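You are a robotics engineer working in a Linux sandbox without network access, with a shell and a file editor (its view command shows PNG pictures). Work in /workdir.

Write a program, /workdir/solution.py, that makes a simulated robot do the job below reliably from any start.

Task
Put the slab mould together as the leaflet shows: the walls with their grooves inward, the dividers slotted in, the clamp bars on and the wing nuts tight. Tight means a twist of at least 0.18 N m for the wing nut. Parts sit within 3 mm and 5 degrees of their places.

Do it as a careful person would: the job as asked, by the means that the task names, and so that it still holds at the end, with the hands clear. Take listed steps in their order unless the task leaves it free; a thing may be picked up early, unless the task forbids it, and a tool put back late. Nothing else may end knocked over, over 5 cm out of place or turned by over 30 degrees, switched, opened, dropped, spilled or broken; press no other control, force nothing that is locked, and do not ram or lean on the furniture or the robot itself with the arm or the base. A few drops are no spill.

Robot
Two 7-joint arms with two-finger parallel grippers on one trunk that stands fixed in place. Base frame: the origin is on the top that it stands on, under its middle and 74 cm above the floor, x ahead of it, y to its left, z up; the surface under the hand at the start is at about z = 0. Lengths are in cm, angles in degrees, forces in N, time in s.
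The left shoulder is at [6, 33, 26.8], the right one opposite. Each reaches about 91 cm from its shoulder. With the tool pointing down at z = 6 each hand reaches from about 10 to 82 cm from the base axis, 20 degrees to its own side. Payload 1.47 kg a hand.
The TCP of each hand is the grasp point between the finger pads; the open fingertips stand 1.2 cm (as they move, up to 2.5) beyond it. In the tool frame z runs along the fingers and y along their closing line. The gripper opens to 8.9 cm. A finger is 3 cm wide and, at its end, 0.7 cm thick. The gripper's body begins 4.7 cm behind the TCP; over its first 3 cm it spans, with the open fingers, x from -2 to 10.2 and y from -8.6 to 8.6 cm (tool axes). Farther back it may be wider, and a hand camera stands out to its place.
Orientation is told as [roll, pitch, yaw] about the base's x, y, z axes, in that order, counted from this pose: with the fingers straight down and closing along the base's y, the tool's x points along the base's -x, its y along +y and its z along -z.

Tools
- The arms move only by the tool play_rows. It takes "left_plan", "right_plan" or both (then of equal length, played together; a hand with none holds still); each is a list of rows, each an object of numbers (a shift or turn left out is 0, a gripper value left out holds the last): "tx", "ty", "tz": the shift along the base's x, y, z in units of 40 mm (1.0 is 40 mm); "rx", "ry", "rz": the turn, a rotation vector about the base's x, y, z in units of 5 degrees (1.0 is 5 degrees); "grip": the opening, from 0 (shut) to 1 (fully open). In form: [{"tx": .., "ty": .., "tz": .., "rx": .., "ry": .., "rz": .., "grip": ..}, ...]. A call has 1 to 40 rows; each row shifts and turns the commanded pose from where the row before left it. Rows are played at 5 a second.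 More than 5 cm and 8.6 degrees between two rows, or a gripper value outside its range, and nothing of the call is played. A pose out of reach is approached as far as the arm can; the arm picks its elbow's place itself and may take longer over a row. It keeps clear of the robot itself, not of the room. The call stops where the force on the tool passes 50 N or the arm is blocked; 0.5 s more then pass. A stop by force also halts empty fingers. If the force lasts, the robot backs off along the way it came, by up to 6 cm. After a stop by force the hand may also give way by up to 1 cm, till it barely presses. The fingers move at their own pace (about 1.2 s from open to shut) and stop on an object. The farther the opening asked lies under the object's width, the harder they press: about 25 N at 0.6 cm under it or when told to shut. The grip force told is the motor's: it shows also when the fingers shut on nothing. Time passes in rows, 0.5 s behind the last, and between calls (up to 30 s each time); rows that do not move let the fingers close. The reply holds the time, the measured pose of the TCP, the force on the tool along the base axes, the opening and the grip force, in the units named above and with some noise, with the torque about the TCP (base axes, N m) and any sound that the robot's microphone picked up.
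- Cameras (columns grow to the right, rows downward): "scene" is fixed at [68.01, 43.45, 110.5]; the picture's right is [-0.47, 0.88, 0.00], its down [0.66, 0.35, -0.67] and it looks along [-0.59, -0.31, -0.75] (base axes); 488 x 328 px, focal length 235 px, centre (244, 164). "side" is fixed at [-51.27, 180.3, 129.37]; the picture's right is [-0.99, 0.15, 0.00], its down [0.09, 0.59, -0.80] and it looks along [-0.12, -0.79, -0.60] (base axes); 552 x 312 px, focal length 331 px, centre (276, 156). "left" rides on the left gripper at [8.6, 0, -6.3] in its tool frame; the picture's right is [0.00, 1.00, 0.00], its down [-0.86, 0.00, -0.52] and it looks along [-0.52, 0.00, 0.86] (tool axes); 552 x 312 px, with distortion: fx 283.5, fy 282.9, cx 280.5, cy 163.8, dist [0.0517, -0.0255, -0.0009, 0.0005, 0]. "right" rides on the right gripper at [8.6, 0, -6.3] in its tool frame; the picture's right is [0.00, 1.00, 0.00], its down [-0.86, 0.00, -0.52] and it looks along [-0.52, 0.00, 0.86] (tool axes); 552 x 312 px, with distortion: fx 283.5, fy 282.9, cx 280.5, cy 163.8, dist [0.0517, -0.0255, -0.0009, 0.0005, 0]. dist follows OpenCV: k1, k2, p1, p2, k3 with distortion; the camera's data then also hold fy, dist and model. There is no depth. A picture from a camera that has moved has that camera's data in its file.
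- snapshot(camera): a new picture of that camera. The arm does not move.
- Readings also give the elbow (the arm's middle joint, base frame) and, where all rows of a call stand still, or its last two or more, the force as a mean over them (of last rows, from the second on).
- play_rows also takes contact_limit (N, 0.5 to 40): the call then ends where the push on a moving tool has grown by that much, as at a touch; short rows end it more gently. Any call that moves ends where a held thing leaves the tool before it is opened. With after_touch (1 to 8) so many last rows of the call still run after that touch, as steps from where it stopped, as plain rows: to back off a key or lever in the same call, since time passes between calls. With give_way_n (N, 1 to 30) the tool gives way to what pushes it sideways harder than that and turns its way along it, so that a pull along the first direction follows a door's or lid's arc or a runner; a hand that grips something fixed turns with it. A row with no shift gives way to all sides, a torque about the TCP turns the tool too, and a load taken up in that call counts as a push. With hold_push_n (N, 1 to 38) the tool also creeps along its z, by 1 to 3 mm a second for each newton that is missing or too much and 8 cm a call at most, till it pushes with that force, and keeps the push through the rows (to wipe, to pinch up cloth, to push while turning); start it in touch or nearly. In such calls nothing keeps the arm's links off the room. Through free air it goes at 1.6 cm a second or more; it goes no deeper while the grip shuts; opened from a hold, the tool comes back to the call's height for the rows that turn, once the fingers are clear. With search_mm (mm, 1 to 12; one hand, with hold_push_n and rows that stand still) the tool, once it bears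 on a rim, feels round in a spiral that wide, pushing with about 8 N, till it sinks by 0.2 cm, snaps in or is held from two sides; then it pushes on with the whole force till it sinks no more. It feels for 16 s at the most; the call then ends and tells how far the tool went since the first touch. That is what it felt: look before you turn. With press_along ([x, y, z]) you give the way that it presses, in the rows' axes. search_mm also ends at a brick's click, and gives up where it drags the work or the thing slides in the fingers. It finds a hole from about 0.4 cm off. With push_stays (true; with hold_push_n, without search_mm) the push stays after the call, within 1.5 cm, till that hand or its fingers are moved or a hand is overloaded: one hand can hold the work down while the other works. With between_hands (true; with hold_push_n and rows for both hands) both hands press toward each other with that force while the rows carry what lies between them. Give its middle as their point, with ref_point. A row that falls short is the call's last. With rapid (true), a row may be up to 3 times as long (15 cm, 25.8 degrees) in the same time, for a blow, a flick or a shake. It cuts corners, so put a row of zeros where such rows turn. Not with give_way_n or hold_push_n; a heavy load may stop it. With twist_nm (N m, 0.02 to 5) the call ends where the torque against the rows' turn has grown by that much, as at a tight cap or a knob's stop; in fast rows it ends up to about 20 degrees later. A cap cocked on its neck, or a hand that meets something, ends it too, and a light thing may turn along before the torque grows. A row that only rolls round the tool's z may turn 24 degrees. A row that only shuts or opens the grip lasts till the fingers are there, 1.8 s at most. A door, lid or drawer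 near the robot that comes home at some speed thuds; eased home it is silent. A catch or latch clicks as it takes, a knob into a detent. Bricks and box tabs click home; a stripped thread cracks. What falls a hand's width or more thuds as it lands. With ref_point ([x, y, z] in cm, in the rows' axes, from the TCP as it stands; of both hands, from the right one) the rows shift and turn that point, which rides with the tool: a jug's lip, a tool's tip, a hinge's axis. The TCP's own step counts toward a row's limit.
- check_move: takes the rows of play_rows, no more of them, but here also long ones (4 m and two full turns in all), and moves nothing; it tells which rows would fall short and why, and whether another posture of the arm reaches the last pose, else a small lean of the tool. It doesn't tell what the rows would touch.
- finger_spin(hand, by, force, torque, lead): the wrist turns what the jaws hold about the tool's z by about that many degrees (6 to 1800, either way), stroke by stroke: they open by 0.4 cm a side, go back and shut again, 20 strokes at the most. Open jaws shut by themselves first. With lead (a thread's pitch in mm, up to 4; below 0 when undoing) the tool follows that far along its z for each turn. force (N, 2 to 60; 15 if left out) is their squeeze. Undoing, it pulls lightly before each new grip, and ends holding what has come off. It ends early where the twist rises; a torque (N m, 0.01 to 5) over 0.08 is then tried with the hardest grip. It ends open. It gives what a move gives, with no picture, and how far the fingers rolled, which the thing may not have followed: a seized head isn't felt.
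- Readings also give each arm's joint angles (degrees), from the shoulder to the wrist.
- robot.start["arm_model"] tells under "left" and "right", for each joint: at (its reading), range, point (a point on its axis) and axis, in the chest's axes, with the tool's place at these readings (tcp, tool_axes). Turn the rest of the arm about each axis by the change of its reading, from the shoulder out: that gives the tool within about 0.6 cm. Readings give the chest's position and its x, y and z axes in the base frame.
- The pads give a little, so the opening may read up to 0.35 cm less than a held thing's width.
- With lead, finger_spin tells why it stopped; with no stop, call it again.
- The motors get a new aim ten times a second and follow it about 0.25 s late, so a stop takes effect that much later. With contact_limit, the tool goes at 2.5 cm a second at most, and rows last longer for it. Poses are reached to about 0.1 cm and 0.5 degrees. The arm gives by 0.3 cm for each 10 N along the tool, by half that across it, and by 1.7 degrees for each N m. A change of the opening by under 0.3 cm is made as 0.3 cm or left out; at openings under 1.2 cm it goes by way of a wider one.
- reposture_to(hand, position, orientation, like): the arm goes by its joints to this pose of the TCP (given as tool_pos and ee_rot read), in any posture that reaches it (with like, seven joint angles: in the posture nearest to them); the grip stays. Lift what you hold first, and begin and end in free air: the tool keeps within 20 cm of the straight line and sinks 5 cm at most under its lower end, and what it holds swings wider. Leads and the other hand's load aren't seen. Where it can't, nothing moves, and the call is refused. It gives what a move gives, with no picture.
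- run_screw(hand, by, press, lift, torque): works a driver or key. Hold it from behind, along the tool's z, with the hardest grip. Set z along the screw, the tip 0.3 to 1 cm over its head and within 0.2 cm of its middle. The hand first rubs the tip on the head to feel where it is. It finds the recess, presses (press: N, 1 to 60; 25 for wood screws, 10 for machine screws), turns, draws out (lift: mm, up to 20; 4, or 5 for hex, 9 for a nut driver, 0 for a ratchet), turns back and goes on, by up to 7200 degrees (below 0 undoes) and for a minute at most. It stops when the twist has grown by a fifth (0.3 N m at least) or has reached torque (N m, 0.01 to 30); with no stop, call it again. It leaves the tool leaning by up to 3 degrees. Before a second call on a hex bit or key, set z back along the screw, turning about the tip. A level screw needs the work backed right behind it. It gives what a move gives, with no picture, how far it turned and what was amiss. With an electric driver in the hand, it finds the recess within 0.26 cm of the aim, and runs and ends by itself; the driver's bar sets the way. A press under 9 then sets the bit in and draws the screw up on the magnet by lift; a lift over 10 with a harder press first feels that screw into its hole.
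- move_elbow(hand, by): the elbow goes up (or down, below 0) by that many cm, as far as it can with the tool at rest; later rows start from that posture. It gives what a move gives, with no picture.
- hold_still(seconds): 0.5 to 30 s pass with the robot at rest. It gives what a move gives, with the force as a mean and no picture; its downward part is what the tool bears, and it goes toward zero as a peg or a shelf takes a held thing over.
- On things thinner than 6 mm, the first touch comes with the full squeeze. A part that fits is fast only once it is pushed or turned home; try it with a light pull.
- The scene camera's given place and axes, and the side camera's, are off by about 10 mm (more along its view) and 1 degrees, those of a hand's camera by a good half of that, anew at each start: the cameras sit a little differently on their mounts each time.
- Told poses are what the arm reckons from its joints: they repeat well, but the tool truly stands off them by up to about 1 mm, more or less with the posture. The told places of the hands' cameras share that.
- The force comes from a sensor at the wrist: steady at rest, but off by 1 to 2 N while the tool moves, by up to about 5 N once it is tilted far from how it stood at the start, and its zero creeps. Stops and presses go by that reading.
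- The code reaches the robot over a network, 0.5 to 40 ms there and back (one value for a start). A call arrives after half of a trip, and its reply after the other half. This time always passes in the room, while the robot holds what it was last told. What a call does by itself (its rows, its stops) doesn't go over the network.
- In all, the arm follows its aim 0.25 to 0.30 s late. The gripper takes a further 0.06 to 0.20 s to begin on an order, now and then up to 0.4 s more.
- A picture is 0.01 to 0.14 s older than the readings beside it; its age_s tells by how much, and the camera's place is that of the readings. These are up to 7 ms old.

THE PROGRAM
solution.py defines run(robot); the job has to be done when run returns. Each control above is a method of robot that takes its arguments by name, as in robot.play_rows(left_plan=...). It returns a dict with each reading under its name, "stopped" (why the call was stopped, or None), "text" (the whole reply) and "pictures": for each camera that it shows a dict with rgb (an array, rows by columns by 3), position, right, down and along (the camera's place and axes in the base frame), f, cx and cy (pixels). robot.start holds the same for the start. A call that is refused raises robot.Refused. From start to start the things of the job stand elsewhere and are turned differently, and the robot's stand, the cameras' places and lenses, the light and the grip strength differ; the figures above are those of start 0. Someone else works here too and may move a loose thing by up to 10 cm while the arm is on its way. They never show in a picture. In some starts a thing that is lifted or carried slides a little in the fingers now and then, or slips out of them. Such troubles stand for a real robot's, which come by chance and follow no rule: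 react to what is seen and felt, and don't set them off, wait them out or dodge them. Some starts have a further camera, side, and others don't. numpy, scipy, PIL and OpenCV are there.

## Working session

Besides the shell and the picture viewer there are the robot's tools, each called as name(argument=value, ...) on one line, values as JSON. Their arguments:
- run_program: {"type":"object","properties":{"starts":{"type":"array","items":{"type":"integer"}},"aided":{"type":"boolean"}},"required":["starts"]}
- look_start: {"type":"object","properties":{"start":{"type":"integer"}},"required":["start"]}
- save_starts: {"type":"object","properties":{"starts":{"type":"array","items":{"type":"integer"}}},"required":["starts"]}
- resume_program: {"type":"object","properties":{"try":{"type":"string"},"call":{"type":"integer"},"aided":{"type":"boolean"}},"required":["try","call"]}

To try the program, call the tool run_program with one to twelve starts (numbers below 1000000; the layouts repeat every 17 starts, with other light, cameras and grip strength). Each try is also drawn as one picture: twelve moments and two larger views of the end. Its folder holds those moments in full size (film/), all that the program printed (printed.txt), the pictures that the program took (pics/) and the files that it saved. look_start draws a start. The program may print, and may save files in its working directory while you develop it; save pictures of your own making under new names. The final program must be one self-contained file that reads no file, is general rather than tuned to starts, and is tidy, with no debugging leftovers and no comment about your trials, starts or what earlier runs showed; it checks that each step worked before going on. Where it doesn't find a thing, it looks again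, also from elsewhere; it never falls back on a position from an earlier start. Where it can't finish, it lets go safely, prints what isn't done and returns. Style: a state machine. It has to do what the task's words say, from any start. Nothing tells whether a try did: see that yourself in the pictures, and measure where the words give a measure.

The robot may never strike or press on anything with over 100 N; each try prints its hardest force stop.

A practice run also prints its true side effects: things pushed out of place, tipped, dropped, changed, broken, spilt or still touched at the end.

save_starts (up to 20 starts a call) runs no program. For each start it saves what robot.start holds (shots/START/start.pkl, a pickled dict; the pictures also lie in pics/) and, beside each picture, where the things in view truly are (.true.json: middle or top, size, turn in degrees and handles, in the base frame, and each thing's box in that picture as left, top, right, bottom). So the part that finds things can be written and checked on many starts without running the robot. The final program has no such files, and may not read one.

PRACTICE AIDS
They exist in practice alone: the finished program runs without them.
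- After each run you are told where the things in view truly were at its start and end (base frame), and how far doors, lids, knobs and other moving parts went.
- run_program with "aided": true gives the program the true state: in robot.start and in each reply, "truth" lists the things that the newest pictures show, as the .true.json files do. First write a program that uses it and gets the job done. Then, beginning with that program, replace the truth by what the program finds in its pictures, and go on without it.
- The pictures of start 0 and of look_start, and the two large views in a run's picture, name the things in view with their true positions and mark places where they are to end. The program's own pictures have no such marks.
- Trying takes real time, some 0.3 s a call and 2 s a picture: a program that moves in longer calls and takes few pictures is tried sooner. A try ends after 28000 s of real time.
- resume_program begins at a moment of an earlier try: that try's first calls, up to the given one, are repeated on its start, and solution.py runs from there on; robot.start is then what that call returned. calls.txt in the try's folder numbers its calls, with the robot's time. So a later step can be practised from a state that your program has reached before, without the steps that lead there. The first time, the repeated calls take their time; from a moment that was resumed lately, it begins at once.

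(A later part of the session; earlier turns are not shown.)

```bash
cd /workdir && grep -n "def \|^class " src/h_job.py | head -120; sed -n 380,470p runs/049_start256/out.txt
```

```text
22:class Job:
25:    def __init__(self, robot):
36:    def mould(self):
40:    def hold(self):
43:    def nearest_first(self, point):
48:    def look_around(self):
72:    def note_surroundings(self, base):
81:    def calibrate(self):
106:    def look_over(self, spots, distance, count, screens=Boxes()):
117:    def survey(self):
141:    def make_room(self):
147:    def slide_base(self):
185:    def find_mould(self):
198:    def find(self, views, kind, point, radius):
210:    def nuts_near(self, views, point, radius):
223:    def search_near(self):
233:    def search_wide(self):
245:    def choose(self):
265:    def best_plan(self, places, things):
278:    def adopt(self, place, thing):
292:    def hover(self):
317:    def reach_down(self):
334:    def push_part(self):
349:    def pick_up(self):
367:    def size_up(self):
385:    def carry(self):
390:    def hand_over(self):
419:    def reach_for(giver, taker, grip):
433:    def plan_to_lay_down(self):
443:    def lay_down(self):
457:    def target(self):
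461:    def foot(self):
465:    def aim(self, height, aside=(0, 0, 0)):
470:    def rest(self):
478:    def set_level(self):
508:    def line_up(self):
521:    def measure(self, doubt):
531:    def seat(self):
562:    def press_home(self):
577:    def let_go(self):
592:    def check_part(self):
603:    def check_mould(self):
618:    def right_wall(self):
637:    def press(self, thing, spots, force):
654:    def reach_nut(self, place, nut):
670:    def swept(self, yaw):
675:    def stroke_pose(self):
681:    def regrip(self):
694:    def turn_nut(self, angle, step, **limit):
706:    def nut_gap(self):
711:    def run_down(self):
724:    def tighten(self):
749:    def setback(self, state, trouble):
773:    def regroup(self):
779:    def give_up(self):
791:    def finish(self):
803:def run(robot):
      two-slot divider [ 0.091 -0.023 -0.   ] -0.06
      one-slot divider [ 0.004  0.022 -0.   ] -0.07
      one-slot divider [-0.036  0.005 -0.   ] -0.13
      clamp bar [-0.016  0.001 -0.   ] 0.09

== choose call 547 real 1318 clock 990.9 shot 70
   TROUBLE no way was found to fetch a clamp bar
== search_near call 547 real 1332 clock 990.9 shot 70
    notches [0.13, 0.13, 0.13, 0.13]
    notches [0.13, 0.13, 0.13, 0.13]
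    notches [0.13, 0.13, 0.13, 0.13]
    notches [0.13, 0.13, 0.13, 0.13]
    notches [0.13, 0.13, 0.13, 0.13]
    notches [0.13, 0.13, 0.13, 0.13]
   stray 0.75 q 0.98 0.83 gap 0.98 False True [ 80.31  -66.072   1.38 ] [0.002 0.024 1.   ] [0.007 0.004 0.005 0.2   0.036 0.024]
   stray 0.75 q 0.98 0.83 gap 0.98 False True [ 80.31  -66.072   1.379] [0.002 0.024 1.   ] [0.007 0.004 0.005 0.2   0.036 0.024]
   stray 0.75 q 0.98 0.83 gap 0.98 False True [ 80.309 -66.073   1.38 ] [0.002 0.024 1.   ] [0.007 0.004 0.005 0.2   0.036 0.024]
   stray 0.55 q 0.27 0.42 gap -0.01 False True [ 80.743 -66.734   1.423] [0.046 0.574 0.818] [0.014 0.013 0.036 1.881 0.04  0.116]
   stray 0.54 q 0.15 0.16 gap -0.76 False False [ 80.956 -66.777   1.043] [0.073 0.649 0.757] [0.014 0.028 0.018 1.396 0.034 0.189]
   stray 0.42 q 0.74 0.92 gap -4.25 False False [109.858 -77.565   0.852] [ 0.375 -0.205  0.904] [0.288 0.036 0.045 2.824 0.187 0.277]
  find clamp bar [ 80.321 -66.095   2.   ] [(array([ 80.31 , -66.072,   1.38 ]), array([0.002, 0.024, 1.   ]))]
== choose call 558 real 1362 clock 1021.6 shot 74
== check_mould call 558 real 1362 clock 1021.6 shot 74
  mould q 0.93 n 4235 [ 0.016  0.042  0.013  0.083 -0.1   -0.017] [0.002 0.002 0.002 0.013 0.015 0.009]
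   singles [('long ', np.float64(0.98), 633, [-0.001, 0.023, -0.057]), ('long ', np.float64(0.97), 605, [0.04, -0.041, 0.059]), ('short', np.float64(0.0), 0, [0.0, 0.0, 0.0]), ('short', np.float64(0.99), 505, [0.003, -0.016, 0.128]), ('two-s', np.float64(1.0), 448, [-0.035, -0.007, 0.057]), ('one-s', np.float64(0.97), 486, [0.001, 0.002, 0.05]), ('one-s', np.float64(0.99), 370, [0.002, -0.021, 0.096]), ('clamp', np.float64(0.95), 678, [-0.037, -0.028, 0.014])]
== choose call 570 real 1380 clock 1046.0 shot 78
  plan clamp bar [ 80.31  -66.072   1.38 ] [('right', array([-6.047,  0.002,  4.072]), array([ 0.17 , -0.319, -0.932]), np.float64(8.4), None, 0)] [] None
== hover call 570 real 1408 clock 1046.0 shot 78
   reposture right [-11.4  40.  -17.4  81.3  22.1  47.6  79.3]
   refit q 0.99 0.94 [204.  32.] [ 0.006 -0.016 -0.053] [ 0.006 -0.015 -0.053  0.    -0.     0.002] [0.006 0.011 0.013 0.    0.    0.031]
  relocated [ 80.325 -66.078   1.326] [ 0.015 -0.006 -0.053] [0.    0.    0.002]
== reach_down call 577 real 1436 clock 1091.3 shot 79
  down True (array([ 0.088,  0.02 , -0.012]), array([ 0.116,  0.073, -0.1  ]))
  again (array([-0.042, -0.03 , -0.022]), array([ 0.116,  0.073, -0.1  ])) [0.1 0.2 1.1]
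== push_part call 581 real 1442 clock 1098.5 shot 79
  pushed True [-10.     -0.081   0.   ] [-8.778 -0.28  -1.188] [ 7.2 -2.4  7.3] 
   TROUBLE the clamp bar had to be pushed free
== search_near call 585 real 1457 clock 1110.2 shot 79
   reposture right [ -38.5   50.6   26.4   51.3  -17.3   78.  -101.9]
    notches [0.13, 0.13, 0.13, 0.13]
    notches [0.13, 0.13, 0.13, 0.13]
    notches [0.13, 0.13, 0.13, 0.13]
    notches [0.13, 0.13, 0.13, 0.13]
    notches [0.13, 0.13, 0.13, 0.13]
    notches [0.13, 0.13, 0.13, 0.13]
   stray 0.76 q 0.99 0.93 gap 0.93 False True [ 79.471 -66.606   1.338] [0.002 0.031 1.   ] [0.009 0.004 0.007 0.268 0.058 0.03 ]
   stray 0.76 q 0.99 0.93 gap 0.93 False True [ 79.471 -66.606   1.337] [0.002 0.032 0.999] [0.009 0.004 0.007 0.267 0.058 0.03 ]
   stray 0.76 q 0.99 0.93 gap 0.93 False True [ 79.471 -66.606   1.337] [0.002 0.032 1.   ] [0.009 0.004 0.007 0.267 0.058 0.03 ]
   stray 0.76 q 0.99 0.93 gap 0.93 False True [ 79.473 -66.606   1.337] [0.002 0.031 1.   ] [0.009 0.004 0.007 0.268 0.058 0.031]
   stray 0.53 q 0.29 0.16 gap 1.22 False True [ 80.599 -67.189   1.979] [-0.01   0.291  0.957] [0.022 0.021 0.014 0.31  0.102 0.136]
   stray 0.53 q 0.28 0.17 gap 0.71 False True [ 80.748 -67.374   1.72 ] [-0.03   0.291  0.956] [0.021 0.018 0.013 0.316 0.094 0.122]
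  find clamp bar [ 70.325 -66.159   2.   ] [(array([ 79.471, -66.606,   1.338]), array([0.002, 0.031, 1.   ]))]
== choose call 598 real 1479 clock 1132.6 shot 83
== check_mould call 598 real 1479 clock 1132.6 shot 83
  mould q 0.95 n 4219 [ 0.01  -0.015  0.008  0.101 -0.121 -0.004] [0.002 0.002 0.002 0.013 0.015 0.009]
   singles [('long ', np.float64(0.99), 631, [-0.002, -0.007, 0.011]), ('long ', np.float64(0.98), 592, [-0.004, -0.01, 0.013]), ('short', np.float64(0.0), 0, [0.0, 0.0, 0.0]), ('short', np.float64(1.0), 504, [0.002, -0.006, 0.007]), ('two-s', np.float64(1.0), 450, [0.013, 0.006, 0.014]), ('one-s', np.float64(0.99), 486, [0.001, -0.003, 0.007]), ('one-s', np.float64(1.0), 370, [0.002, -0.003, 0.028]), ('clamp', np.float64(0.98), 678, [-0.008, 0.003, -0.02])]
== choose call 610 real 1499 clock 1156.6 shot 87
  plan clamp bar [ 79.471 -66.606   1.338] [('right', array([-6.046,  0.027,  4.078]), array([ 0.169, -0.326, -0.93 ]), np.float64(8.4), None, 0)] [] None
== hover call 610 real 1530 clock 1156.6 shot 87
   refit q 0.95 0.78 [195.  21.] [-0.047  0.046 -0.071] [-0.047  0.048 -0.069 -0.    -0.    -0.092] [0.014 0.005 0.025 0.    0.    0.027]
  relocated [ 79.404 -66.605   1.268] [-0.067  0.001 -0.069] [-0.    -0.    -0.092]
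== reach_down call 614 real 1552 clock 1195.7 shot 88
  down True (array([-0.019,  0.058, -0.056]), array([-0.181,  0.05 , -0.058]))
  again (array([-0.019,  0.058, -0.056]), array([-0.181,  0.05 , -0.058])) [ 0.9 -0.4  0.5]
== push_part call 618 real 1559 clock 1202.7 shot 88
  pushed True [-4.     0.014  0.   ] [-3.741 -0.098 -0.704] [1.5 1.5 3.3] 
   TROUBLE the clamp bar had to be pushed free
== search_near call 621 real 1567 clock 1209.2 shot 88
   reposture right [ -9.4  36.3 -18.1  83.7   1.4  33.2  18.3]
    notches [0.13, 0.13, 0.13, 0.13]
    notches [0.13, 0.13, 0.13, 0.13]
    notches [0.13, 0.13, 0.13, 0.13]
    notches [0.13, 0.13, 0.13, 0.13]
    notches [0.13, 0.13, 0.13, 0.13]
    notches [0.13, 0.13, 0.13, 0.13]
   stray 0.77 q 0.97 0.95 gap 0.97 False True [ 79.474 -66.608   1.365] [-0.001  0.036  0.999] [0.009 0.005 0.007 0.242 0.055 0.038]
   stray 0.77 q 0.97 0.95 gap 0.97 False True [ 79.473 -66.608   1.365] [-0.001  0.035  0.999] [0.009 0.005 0.007 0.242 0.055 0.038]
   stray 0.77 q 0.97 0.95 gap 0.97 False True [ 79.474 -66.608   1.365] [-0.001  0.036  0.999] [0.009 0.005 0.007 0.241 0.054 0.038]
   stray 0.54 q 0.53 0.95 gap -0.04 False True [ 79.142 -66.273   0.842] [-0.001  1.    -0.027] [0.008 0.012 0.025 1.208 0.034 0.058]
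   stray 0.54 q 0.45 0.91 gap -0.06 False True [ 79.111 -66.223   0.874] [-0.005  0.999 -0.048] [0.008 0.013 0.039 1.574 0.069 0.071]
   stray 0.33 q 0.28 0.17 gap 7.93 False False [ 82.889 -65.179   9.225] [-0.028  0.976  0.216] [0.022 0.015 0.026 1.432 0.032 0.105]
  find clamp bar [ 75.404 -66.591   2.   ] [(array([ 79.474, -66.608,   1.365]), array([-0.001,  0.036,  0.999]))]
== choose call 635 real 1590 clock 1232.6 shot 92
== check_mould call 635 real 1590 clock 1232.6 shot 92
  mould q 0.93 n 4222 [ 0.003  0.004  0.006  0.115 -0.117  0.007] [0.002 0.002 0.002 0.013 0.016 0.009]
   singles [('long ', np.float64(0.98), 633, [0.006, 0.003, -0.009]), ('long ', np.float64(0.98), 594, [0.0, -0.0, 0.017]), ('short', np.float64(0.0), 0, [0.0, 0.0, 0.0]), ('short', np.float64(1.0), 510, [0.002, -0.004, 0.013]), ('two-s', np.float64(1.0), 451, [0.005, 0.001, 0.004]), ('one-s', np.float64(0.98), 486, [0.0, 0.005, 0.004]), ('one-s', np.float64(0.96), 370, [0.002, 0.001, 0.0]), ('clamp', np.float64(0.98), 676, [0.002, -0.006, 0.007])]
== choose call 647 real 1608 clock 1257.3 shot 96
  plan clamp bar [ 79.474 -66.608   1.365] [('right', array([-0.002, -2.203,  3.145]), array([ 0.001, -0.602, -0.798]), np.float64(6.5), None, 0)] [] None
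== hover call 647 real 1647 clock 1257.3 shot 96
   reposture right [ -29.2   33.8   17.5   94.1  -34.4   36.9 -118.1]
   refit q 0.95 0.69 [207.  34.] [-0.019  0.009  0.032] [-0.019  0.008  0.032 -0.    -0.    -0.099] [0.011 0.011 0.007 0.    0.    0.032]
```

```bash
cd /workdir && grep -n "push" solution.py | head -80
```

```text
1310:        overlap = 1.1 if min(group.quality, group.ends_quality) > 0.7 else 0.35  # it may have pushed its neighbour
1783:def pushing_grips(thing, way):
1784:    """Places for shut fingertips just behind a part, from which they can push it one way; they may lean for reach."""
1852:    A plan with a spot only lays the part down again, with the tool at that pose; one with a push only shifts it.
1855:    def __init__(self, thing, holds, meetings=(), spot=None, push=None):
1857:        self.spot, self.push = spot, push
1994:    def push_free(self, thing):
1995:        """A plan that pushes or drags a part to where there is more room to get at it, or None."""
2012:            for hold in self.picks(thing, pushing_grips(thing, way) + drags):
2016:                    return Plan(thing, [hold], push=shift)
2097:        self.setbacks = self.all_setbacks = self.pushes = self.new_plans = 0
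2321:        """The plan for one of the things, or None. A stray goes first, and is pushed free if it is hard to get at."""
2327:            if not plan or not plan.holds[0].place and plan.holds[0].cost > AWKWARD + 1.5 * self.pushes:
2328:                plan = planner.by_caution(planner.push_free, self.stray) or plan
2384:        return self.pick_up if self.plan.push is None else self.push_part
2386:    def push_part(self):
2390:        self.pushes += 1
2393:            arm.play([row()] * 3 + rows_between(arm.pose, arm.pose.moved(self.plan.push), 0.3), hold_push_n=4)
2395:            arm.feel(self.plan.push, limit=5, step=0.25)
2396:        clear = arm.pose.moved(0.8 * Z if self.hold.grip.low else -0.5 * unit(self.plan.push))
2398:        raise Missing(f"the {thing.kind.name} had to be pushed free", thing.kind, thing.middle + self.plan.push)
2409:        self.pushes = 0
2797:        if state in (self.hover, self.reach_down, self.push_part, self.pick_up):
```

```bash
cd /workdir && sed -n 1700,2085p solution.py
```

```text
                if arm.opening < FULL_OPEN - 1:
                    arm.set_opening(FULL_OPEN)
                views.append(self.view(arm))
        return views


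# ---------------------------------------------------------------- grips

class Grip:
    """A way to hold a part: the tool's pose in the part's frame, the width held and the opening before.

    A low grip needs the fingertips just above what the part lies on.
    """

    def __init__(self, pose, width, opening, cost, low=False, symmetry=Pose()):
        self.pose, self.width, self.opening, self.cost, self.low = pose, width, opening, cost, low
        self.symmetry = symmetry

    def mirrored(self, symmetry):
        return Grip(symmetry @ self.pose, self.width, self.opening, self.cost, self.low, symmetry)

    @property
    def askew(self):
        """Whether the pads meet the part at a slant."""
        return np.abs(self.pose.R[:, 1]).max() < 0.99

    def fits(self, width):
        return max(self.width - 0.4, 0.15) < width < self.width + 0.35

    def leaves_room_for(self, other):
        """Whether a second hand can hold the part at the same time, and come and go."""
        if self.pose.R[:, 2] @ other.pose.R[:, 2] < -0.75:
            return False
        ours, theirs = (joined(gripper_boxes(grip.opening).placed(grip.pose.backed(back)) for back in (0, 4))
                        for grip in (self, other))
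        return ours.distance(theirs) > 0.45


def side_grips(kind, quarters, offsets, leans, narrow=False):
    """Grips from the long sides of a part, off its middle toward the camera, with the tool's pitch and roll.

    Narrow grips need less room: they have less play and don't reach as deep.
    """
    grips = []
    for quarter, yaw, offset, (pitch, roll) in itertools.product(quarters, (0, 180), offsets, leans):
        width, height = (kind.height, kind.width) if quarter % 180 else (kind.width, kind.height)
        R = tool_axes(yaw, pitch, roll)
        slope, corner = abs(R[2, 1]), 1.5 * abs(R[2, 0])
        bite = min(1.6, 0.42 * height) + slope * width / 2 if roll else height - min(0.2, height / 4)
        depth = min(1.2 if narrow else 2.7, bite - corner)
        if depth > 0.15 * height:
            held = min(depth, height)
            opening = width + slope * held + (0.6 if narrow else 1.0 if roll else 1.5)
            tip = (height / 2 - depth) * Z - offset * direction(yaw) + (held / 2 - depth) * R[1, 2] / R[2, 2] * Y
            pose = Pose(kind.middle, spin(quarter * X)) @ Pose(tip, R).backed(finger_reach(width))
            cost = (abs(pitch) / 8 + (pitch < 0) + abs(roll) / (3 if width > height else 5)
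                    + abs(offset - offsets[0]) / 3)
            grips.append(Grip(pose, width, opening, cost + 3 * narrow, low=height < 1 or roll != 0))
    return grips


def nut_grips(nut, twists, pitches, offsets, lift=0.12, play=1.0):
    """Grips from above on a nut as it lies; without a twist the fingers close on the ends of its wings.

    Leaning fingers take it with their low corners, and then hold the hub better than the wings.
    """
    points, hub, grips = nut.pose(NUT_POINTS), nut.pose(0.7 * Z), []
    for twist, pitch, offset in itertools.product(twists, pitches, offsets):
        yaw = nut.pose.yaw + 90 + twist
        R, shift = tool_axes(yaw, pitch), (offset - np.clip(0.035 * pitch, -1.15, 1.15)) * direction(yaw)
        tip = Pose(hub + shift, R).at_height(max(points[:, 2].min(), -0.1) + lift + 1.5 * abs(R[2, 0]))
        x, y, z = tip.local(points).T
        between = y[z < max(0.35, z.min() + 1)]
        ends, depth = (between.min(), between.max()), np.where(np.abs(x) < 1.4, -z, 0)
        bite, width = min(depth[np.abs(y - end) < 0.13].max() for end in ends), np.ptp(ends)
        cost = abs(offset) / 2 + (pitch / 16) ** 2 * (1.5 if abs(wrap(twist, 180)) < 35 else 1)
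        cost += 10 * max(0, 0.45 - bite) + 2 * lift + 6 * (1 - play)
        if bite > 0.05:
            tool = tip.moved(np.mean(ends) * R[:, 1]).backed(finger_reach(width))
            grips.append(Grip(nut.pose.inv() @ tool, width, width + play, cost, low=True))
    return grips


def pushing_grips(thing, way):
    """Places for shut fingertips just behind a part, from which they can push it one way; they may lean for reach."""
    corners, fingers, across, grips = thing.boxes.corners(), finger_boxes(0), np.cross(Z, way), []
    behind = thing.middle + (((corners - thing.middle) @ way).min() - 2.6) * way
    for aside, height, turn, lean in itertools.product((0, 1.5, -1.5), (0.2, 1.1, 2.2), range(0, 360, 90), (0, 20, 35)):
        R = spin(lean * across) @ tool_axes(heading(way) + turn)
        tool = Pose(behind + aside * across, R).backed(finger_reach(0))
        tool = tool.raised(corners[..., 2].min() + height - fingers.placed(tool).corners()[..., 2].min())
        tool = tool.moved((fingers.placed(tool).distance(thing.boxes) - 0.5) * way)
        if fingers.placed(tool.moved(1.5 * way)).distance(thing.boxes) < -0.35 * thing.kind.size.min():
            grips.append(Grip(thing.pose.inv() @ tool, 0, 0, abs(aside) + height + lean / 20))
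    return grips


def dragging_grips(thing):
    """Places for shut fingertips on a part, from which they can drag it; on a nut they cover its highest point."""
    fingers, grips = finger_boxes(0), []
    if thing.kind is NUT:
        points = thing.pose(NUT_POINTS)
        spots = [points[points[:, 2] > points[:, 2].max() - 0.1].mean(0)]
        asides = list(itertools.product((0, 0.6, -0.6, 1.1, -1.1), (0, 0.35, -0.35)))
    else:
        spots = [thing.middle + share * thing.kind.length * thing.pose.R[:, 0] for share in (0, 0.25, -0.25)]
        asides = [(0, 0)]
    for spot, (x, y), turn, pitch in itertools.product(spots, asides, range(0, 360, 30), (0, 20, -20)):
        R = tool_axes(thing.pose.yaw + turn, pitch)
        tool = (Pose(spot, R) @ Pose((x + 0.05 * pitch, y, -finger_reach(0)))).raised(4)
        for _ in range(3):
            tool = tool.raised(-fingers.placed(tool).distance(thing.boxes))
        height = tool(finger_reach(0) * Z)[2] - spot[2]
        cost = 1 + height + abs(x) + 3 * abs(y) + abs(pitch) / 20 + np.linalg.norm((spot - thing.middle)[:2]) / 8
        grips.append(Grip(thing.pose.inv() @ tool, 0, 0, cost, low=True))
    return grips


SEATING_GRIPS = {kind: side_grips(kind, [0], offsets, [(pitch, 0) for pitch in (0, 12, -12, 24)])
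                 for kind, offsets in ((LONG_WALL, (1.6, 4.0)), (SHORT_WALL, (1.5, 4.0)), (TWO_SLOT, (1.5, 4.0)),
                                       (ONE_SLOT, (2.4, 4.5)), (BAR, (4.6, 7.0)))}
SEATING_GRIPS[NUT] = [Grip(Pose(1.3 * Z, TOOL_DOWN).backed(finger_reach(NUT.width)), NUT.width, 1.5, 0.0)]
RAIL_GRIPS = [Grip(Pose((0, side * RAIL_AT, PLATE_TOP + 0.2), tool_axes(yaw)).backed(finger_reach(RAIL_WIDTH)),
                   RAIL_WIDTH, RAIL_WIDTH + 0.65, 0.0) for side in (1, -1) for yaw in (0, 180)]
RIGHTING_GRIPS = [Grip(Pose((x, 0, 3.6), tool_axes(yaw)).backed(finger_reach(5.4)), LONG_WALL.width, 5.4, abs(x))
                  for x in (0, 5.7, -5.7) for yaw in (0, 180)]


def passing_grips(kind, leans, narrow=False):
    """Grips from all sides and all along a part, for a hand that only passes it on."""
    far, end = kind.length / 2 - 2.2, kind.length / 2 - 0.3
    return side_grips(kind, range(0, 360, 90), (3.5, far, 0, -3.5, -far, end, -end), leans, narrow)


# ---------------------------------------------------------------- planning

SLIDE = 4.0


class Hold:
    """One hand's share in moving a part. The hand that seats it has a place, and the turn that the part gets there."""

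    def __init__(self, arm, grip, cost, place=None, turn=0):
        self.arm, self.grip, self.cost, self.place, self.turn = arm, grip, cost, place, turn

    def mirrored(self, symmetry):
        return Hold(self.arm, self.grip.mirrored(symmetry), self.cost, self.place, self.turn)


class Plan:
    """How a part gets to its place: the holds, and its poses where two hands meet.

    A plan with a spot only lays the part down again, with the tool at that pose; one with a push only shifts it.
    """

    def __init__(self, thing, holds, meetings=(), spot=None, push=None):
        self.thing, self.holds, self.meetings = thing, list(holds), list(meetings)
        self.spot, self.push = spot, push
        self.misses = self.troubles = 0
        self.sighted = False


def cheapest_first(holds):
    return sorted((hold for hold in holds if hold.cost < math.inf), key=lambda hold: hold.cost)


class Planner:
    """Chooses hands and grips."""

    def __init__(self, room):
        self.room = room
        self.failed_picks = []

    def picks(self, thing, grips, count=50):
        """About the cheapest holds in which the hands can take a part where it lies."""
        def cost(grip):
            pose = poses[grip]
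            gaps = [(np.linalg.norm(pose.p - other.p), (pose.R * other.R).sum()) for other in self.failed_picks]
            failures = sum(3 if shift < 1.2 and likeness > 2.9 else shift < 2.5 for shift, likeness in gaps)
            return grip.cost + failures + 6 * (1 + pose.R[2, 2])

        def has_room(grip):
            """Whether the fingers meet nothing else, neither open nor as they shut."""
            return all(finger_boxes(opening).placed(poses[grip]).distance(around) >= least
                       for opening, least in ((grip.opening, 0.1), (grip.width, -0.2)))

        poses, around = {grip: thing.pose @ grip.pose for grip in grips}, self.room.scene([thing])
        free = filter(has_room, sorted((grip for grip in grips if poses[grip].R[2, 2] < -0.5), key=cost))
        holds = (Hold(arm, grip, cost(grip) + self.room.effort(arm, poses[grip], grip.opening, thing))
                 for grip in itertools.islice(free, 250 + 25 * count) for arm in self.room.arms)
        return cheapest_first(itertools.islice((hold for hold in holds if hold.cost < math.inf), count))

    def puts(self, places, thing=None):
        """All the holds with which a part can be seated in one of the places."""
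        @functools.cache
        def effort(arm, grip, place, turn):
            opening, approach = (STROKE_OPENING, STROKE_LIFT) if place.kind is NUT else (grip.opening, 7)
            return self.room.effort(arm, self.room.mould.target(place, turn) @ grip.pose, opening, thing, approach)

        return cheapest_first(
            Hold(arm, grip, grip.cost + max(effort(arm, grip, place, (turn + more) % 360) for more in place.sweep),
                 place, turn)
            for arm in self.room.arms for place in places for grip in SEATING_GRIPS[place.kind] for turn in place.turns)

    def by_caution(self, attempt, *arguments):
        """What an attempt gives with caution; or else when it may go near a joint's limit or near other work."""
        self.room.cautious = True
        result = attempt(*arguments)
        if not result:
            self.room.cautious = False
            result = attempt(*arguments)
        return result

    def plan(self, places, things):
        """The simplest plan that brings one of the things to one of the places, or None."""
        puts, direct = self.puts(places, things[0] if len(things) == 1 else None), []
        for thing in things:
            thing.relabel()
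            for pick in self.picks(thing, SEATING_GRIPS[thing.kind]):
                direct += [(pick.cost + put.cost - pick.grip.cost, Plan(thing, [put])) for put in puts
                           if put.arm is pick.arm and put.grip is pick.grip]
        if direct or not puts:
            return min(direct, key=lambda each: each[0], default=(0, None))[1]
        ways = (self.pass_nut, self.set_aside) if things[0].kind is NUT else (self.pass_once, self.pass_twice)
        return next(filter(None, (way(thing, puts) for way in ways for thing in things)), None)

    def relay(self, thing, chains, tries=12):
        """A plan for the cheapest chain of holds whose hands can meet."""
        chains = (chain for chain in sorted(chains, key=lambda chain: sum(hold.cost for hold in chain))
                  if all(giver.grip.leaves_room_for(taker.grip) for giver, taker in zip(chain, chain[1:])))
        meeting = functools.cache(lambda giver, taker: self.meeting(thing, giver, taker))
        for chain in itertools.islice(chains, tries):
            if all(meeting(*pair) for pair in zip(chain, chain[1:])):
                return Plan(thing, chain, [meeting(*pair) for pair in zip(chain, chain[1:])])
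        return None

    @staticmethod
    def takers(puts):
        """For each hand and grip its best put, on every side of the part that is alike."""
        best = {(put.arm, put.grip): put for put in puts[::-1]}
        return [put.mirrored(symmetry) for put in best.values() for symmetry in put.place.kind.symmetries]

    def any_picks(self, thing, count=50):
        """Holds on a part however it can be had; in a narrow spot they have less play or keep the fingertips higher."""
        if thing.kind is NUT:
            leans, offsets = (0, 14, -14, 23, -23, 30, -30, 38, -36, 46), (0, 0.5, -0.5, 1, -1)
            grips = [grip for lift, play in itertools.product((0.12, 0.5, 0.95), (1.0, 0.4))
                     for grip in nut_grips(thing, range(0, 360, 15), leans, offsets, lift, play)]
        else:
            leans = list(itertools.product((0, 24, -24, 45), (0, 8, -8, 14, -14, 20, -20, 28, -28)))
            grips = passing_grips(thing.kind, leans) + passing_grips(thing.kind, leans, narrow=True)
        return self.picks(thing, grips, count)[:16]

    def pass_once(self, thing, puts, picks=None):
        pairs = itertools.product(self.any_picks(thing) if picks is None else picks, self.takers(puts))
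        return self.relay(thing, [(pick, put) for pick, put in pairs if pick.arm is not put.arm])

    def pass_twice(self, thing, puts, picks=None):
        between = [Hold(arm, grip, grip.cost) for arm in self.room.arms for grip in passing_grips(thing.kind, [(0, 0)])]
        chains = []
        for pick in picks or self.any_picks(thing)[:6]:
            seconds = [hold for hold in between if hold.arm is not pick.arm and pick.grip.leaves_room_for(hold.grip)]
            chains += [(pick, second, put) for second in seconds for put in self.takers(puts)
                       if put.arm is pick.arm and put.grip.cost < 2]
        return self.relay(thing, chains, 24)

    def pass_nut(self, nut, puts):
        grips = nut_grips(nut, (0, 180), (0, 12, -12), (0, 0.5, -0.5, 0.9, -0.9))
        return self.pass_once(nut, puts, self.picks(nut, grips))

    def set_aside(self, nut, _):
        """A plan that takes a nut however it can be had, and lays it down again."""
        plans = (Plan(nut, [pick], spot=self.laying_pose(pick.arm, nut)) for pick in self.any_picks(nut)[:3])
        return next((plan for plan in plans if plan.spot), None)

    def laying_pose(self, layer, thing):
        """The pose in which a hand lays a part down where either hand can take it from all sides, or None."""
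        options, around = [], self.room.scene([thing])
        for spot in self.room.free_spots:
            poses = [Pose(spot + 0.1 * Z, tool_axes(yaw)).backed(finger_reach(0)) for yaw in range(0, 360, 30)]
            efforts = {arm: np.array([self.room.effort(arm, pose, 5.0, thing) for pose in poses])
                       for arm in self.room.arms}
            cost = sum(min(9, each.reshape(2, -1).min(0).max()) for each in efforts.values())
            cost += np.linalg.norm(spot - thing.middle) / 15
            for effort, pose in zip(efforts[layer], poses):
                if thing.kind is not NUT:
                    pose = pose.moved((spot - (pose @ layer.held.pose)(thing.kind.middle)) * [1, 1, 0])
                    while layer.held.boxes.placed(pose).distance(around) < 0.1:
                        pose = pose.raised(0.5)
                    lowest = layer.held.boxes.placed(pose).corners()[..., 2].min()
                    effort = self.room.effort(layer, pose, 6.0, thing) + 3 * lowest
                options += [(cost + effort, pose)] if effort < math.inf else []
        return min(options, key=lambda each: each[0], default=(0, None))[1]

    def push_free(self, thing):
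        """A plan that pushes or drags a part to where there is more room to get at it, or None."""
        around, options = self.room.scene([thing]), []
        least, standing = min(0, thing.boxes.distance(around)) - 0.4, around.above(thing.middle[2])
        start, distances = thing.pose, (1.5, 3, 5) if thing.kind is NUT else (4, 7, 10)
        for turn, distance in itertools.product(range(0, 360, 30 if thing.kind is NUT else 45), distances):
            way = direction(start.yaw + turn)
            steps = np.arange(distance, 0, -0.5)
            if min(thing.boxes.placed(Pose(step * way)).distance(around) for step in steps) > least:
                thing.pose = start.moved(distance * way)
                grips = (nut_grips(thing, range(0, 360, 30), [0], [0]) if thing.kind is NUT else
                         passing_grips(thing.kind, [(0, 0), (0, 14), (0, -14), (24, 0)]))
                cost = min([12] + [pick.cost for pick in self.picks(thing, grips, 2)]) + distance / 4
                cost -= min(4, thing.boxes.distance(standing))
                options.append((cost + self.room.chance.random(), way, distance))
                thing.pose = start
        drags = dragging_grips(thing)
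        for _, way, distance in sorted(options, key=lambda option: option[0]):
            for hold in self.picks(thing, pushing_grips(thing, way) + drags):
                tool, shift = start @ hold.grip.pose, (distance + (0 if hold.grip.low else 0.5)) * way
                if all(self.room.effort(hold.arm, tool.moved(share * shift), 0, thing) < math.inf
                       for share in (1, 0.7, 0.35)):
                    return Plan(thing, [hold], push=shift)
        return None

    def best_slide(self):
        """The shift of the empty base that leaves the fewest places out of both hands' reach."""
        base, best = self.room.mould.base, (math.inf, None)
        start, around = base.pose, self.room.fixtures + joined(thing.boxes for thing in self.room.loose)
        for way in np.zeros(3), Y, -Y, X, -X:
            base.pose = start @ Pose(SLIDE * way)
            if best[0] > 0 and (not way.any() or base.boxes.distance(around) > 0.5):
                count = sum(not self.puts([place]) for place in self.room.mould.places)
                best = min(best, (count, base.pose.p - start.p), key=lambda each: each[0])
        base.pose = start
        return best[1]

    def meeting(self, thing, giver, taker):
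        """A pose of a part in which both hands can hold it, low and not over the mould; None if there is none."""
        first, second = giver.grip.pose, taker.grip.pose
        up = -unit(first.R[:, 2] + second.R[:, 2])
        side = unit(np.cross(up, first(-20 * Z) - second(-20 * Z)))
        upright = Pose((first.p + second.p) / 2, np.c_[np.cross(side, up), side, up]).inv()
        facing = heading(giver.arm.chain.shoulder - taker.arm.chain.shoulder)
        mould = self.room.mould.base.pose.p

        def awkwardness(option):
            x, y, z, swing = option
            over_mould = max(0, 21 - math.hypot(x - mould[0], y - mould[1]))
            return z / 8 + abs(swing) / 60 + over_mould / 4 + np.linalg.norm((x, y) - thing.middle[:2]) / 40

        @functools.cache
        def clear(arm):
            return self.room.obstacles(arm, [thing], other_arm=False)

        options = itertools.product((24, 32, 40), range(-28, 29, 8), (11, 17, 25), (0, 25, -25, 50, -50, 80, -80))
        for x, y, z, swing in sorted(options, key=awkwardness):
            pose = flat(x, y, z, facing + swing) @ upright
            if thing.kind.boxes.placed(pose).distance(clear(giver.arm)) < 3:
                continue
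            bodies = []
            for hold in (giver, taker):
                tool, hand = pose @ hold.grip.pose, gripper_boxes(hold.grip.opening)
                if any(self.room.gap(hold.arm, via, hand, clear(hold.arm), 17) < 2.5 for via in (tool, tool.backed(7))):
                    break
                bodies.append((hold.arm.chain.links(hold.arm.chain.solve(tool)), hand.placed(tool)))
            else:
                (links, hand), (other_links, other_hand) = bodies
                if min(links.distance(other_links + other_hand), hand.distance(other_links)) > 2:
                    return pose
        return None


# ---------------------------------------------------------------- the job

OUTLOOKS = ((28, 20, 42), (44, 14, 42), (14, 52, 42))
PECKS = [(0, 0, 0), (0, 0.06, 0), (0, -0.06, 0), (0.07, 0, 0), (-0.07, 0, 0), (0, 0, 0.4), (0, 0, -0.4),
         (0.06, 0.1, 0), (-0.06, -0.1, 0), (-0.12, 0.05, 0), (0.12, -0.05, 0)]
NUT_PECKS = [np.zeros(3)] + [radius * direction(angle) for radius, step in ((0.13, 60), (0.26, 30))
                             for angle in range(90, 450, step)]
NUDGES = [(0, 0), (0.09, 0), (-0.09, 0), (0.17, 0), (-0.17, 0), (0, 0.09), (0, -0.09)]
REACHES = [(0, 0), (0, 0.2), (0, -0.2), (0, 0.4), (0, -0.4), (0.4, 0), (-0.4, 0)]
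IN_HAND = (0.3, 0.15, 0.3, 3, 5, 2)
OVER_STUDS = STUD_TOP + 2.5
LOOSENED = 0.9
TIGHT = 0.36  # N m, with a margin for the noise of the reading and for settling
STROKE_END = 195
SLACK = 90  # degrees by which a wing nut first stays short of the bar
AWKWARD = 7  # the cost of a pick that is not tried at once
SETBACKS_PER_PART, SETBACKS_IN_ALL = 28, 90
```

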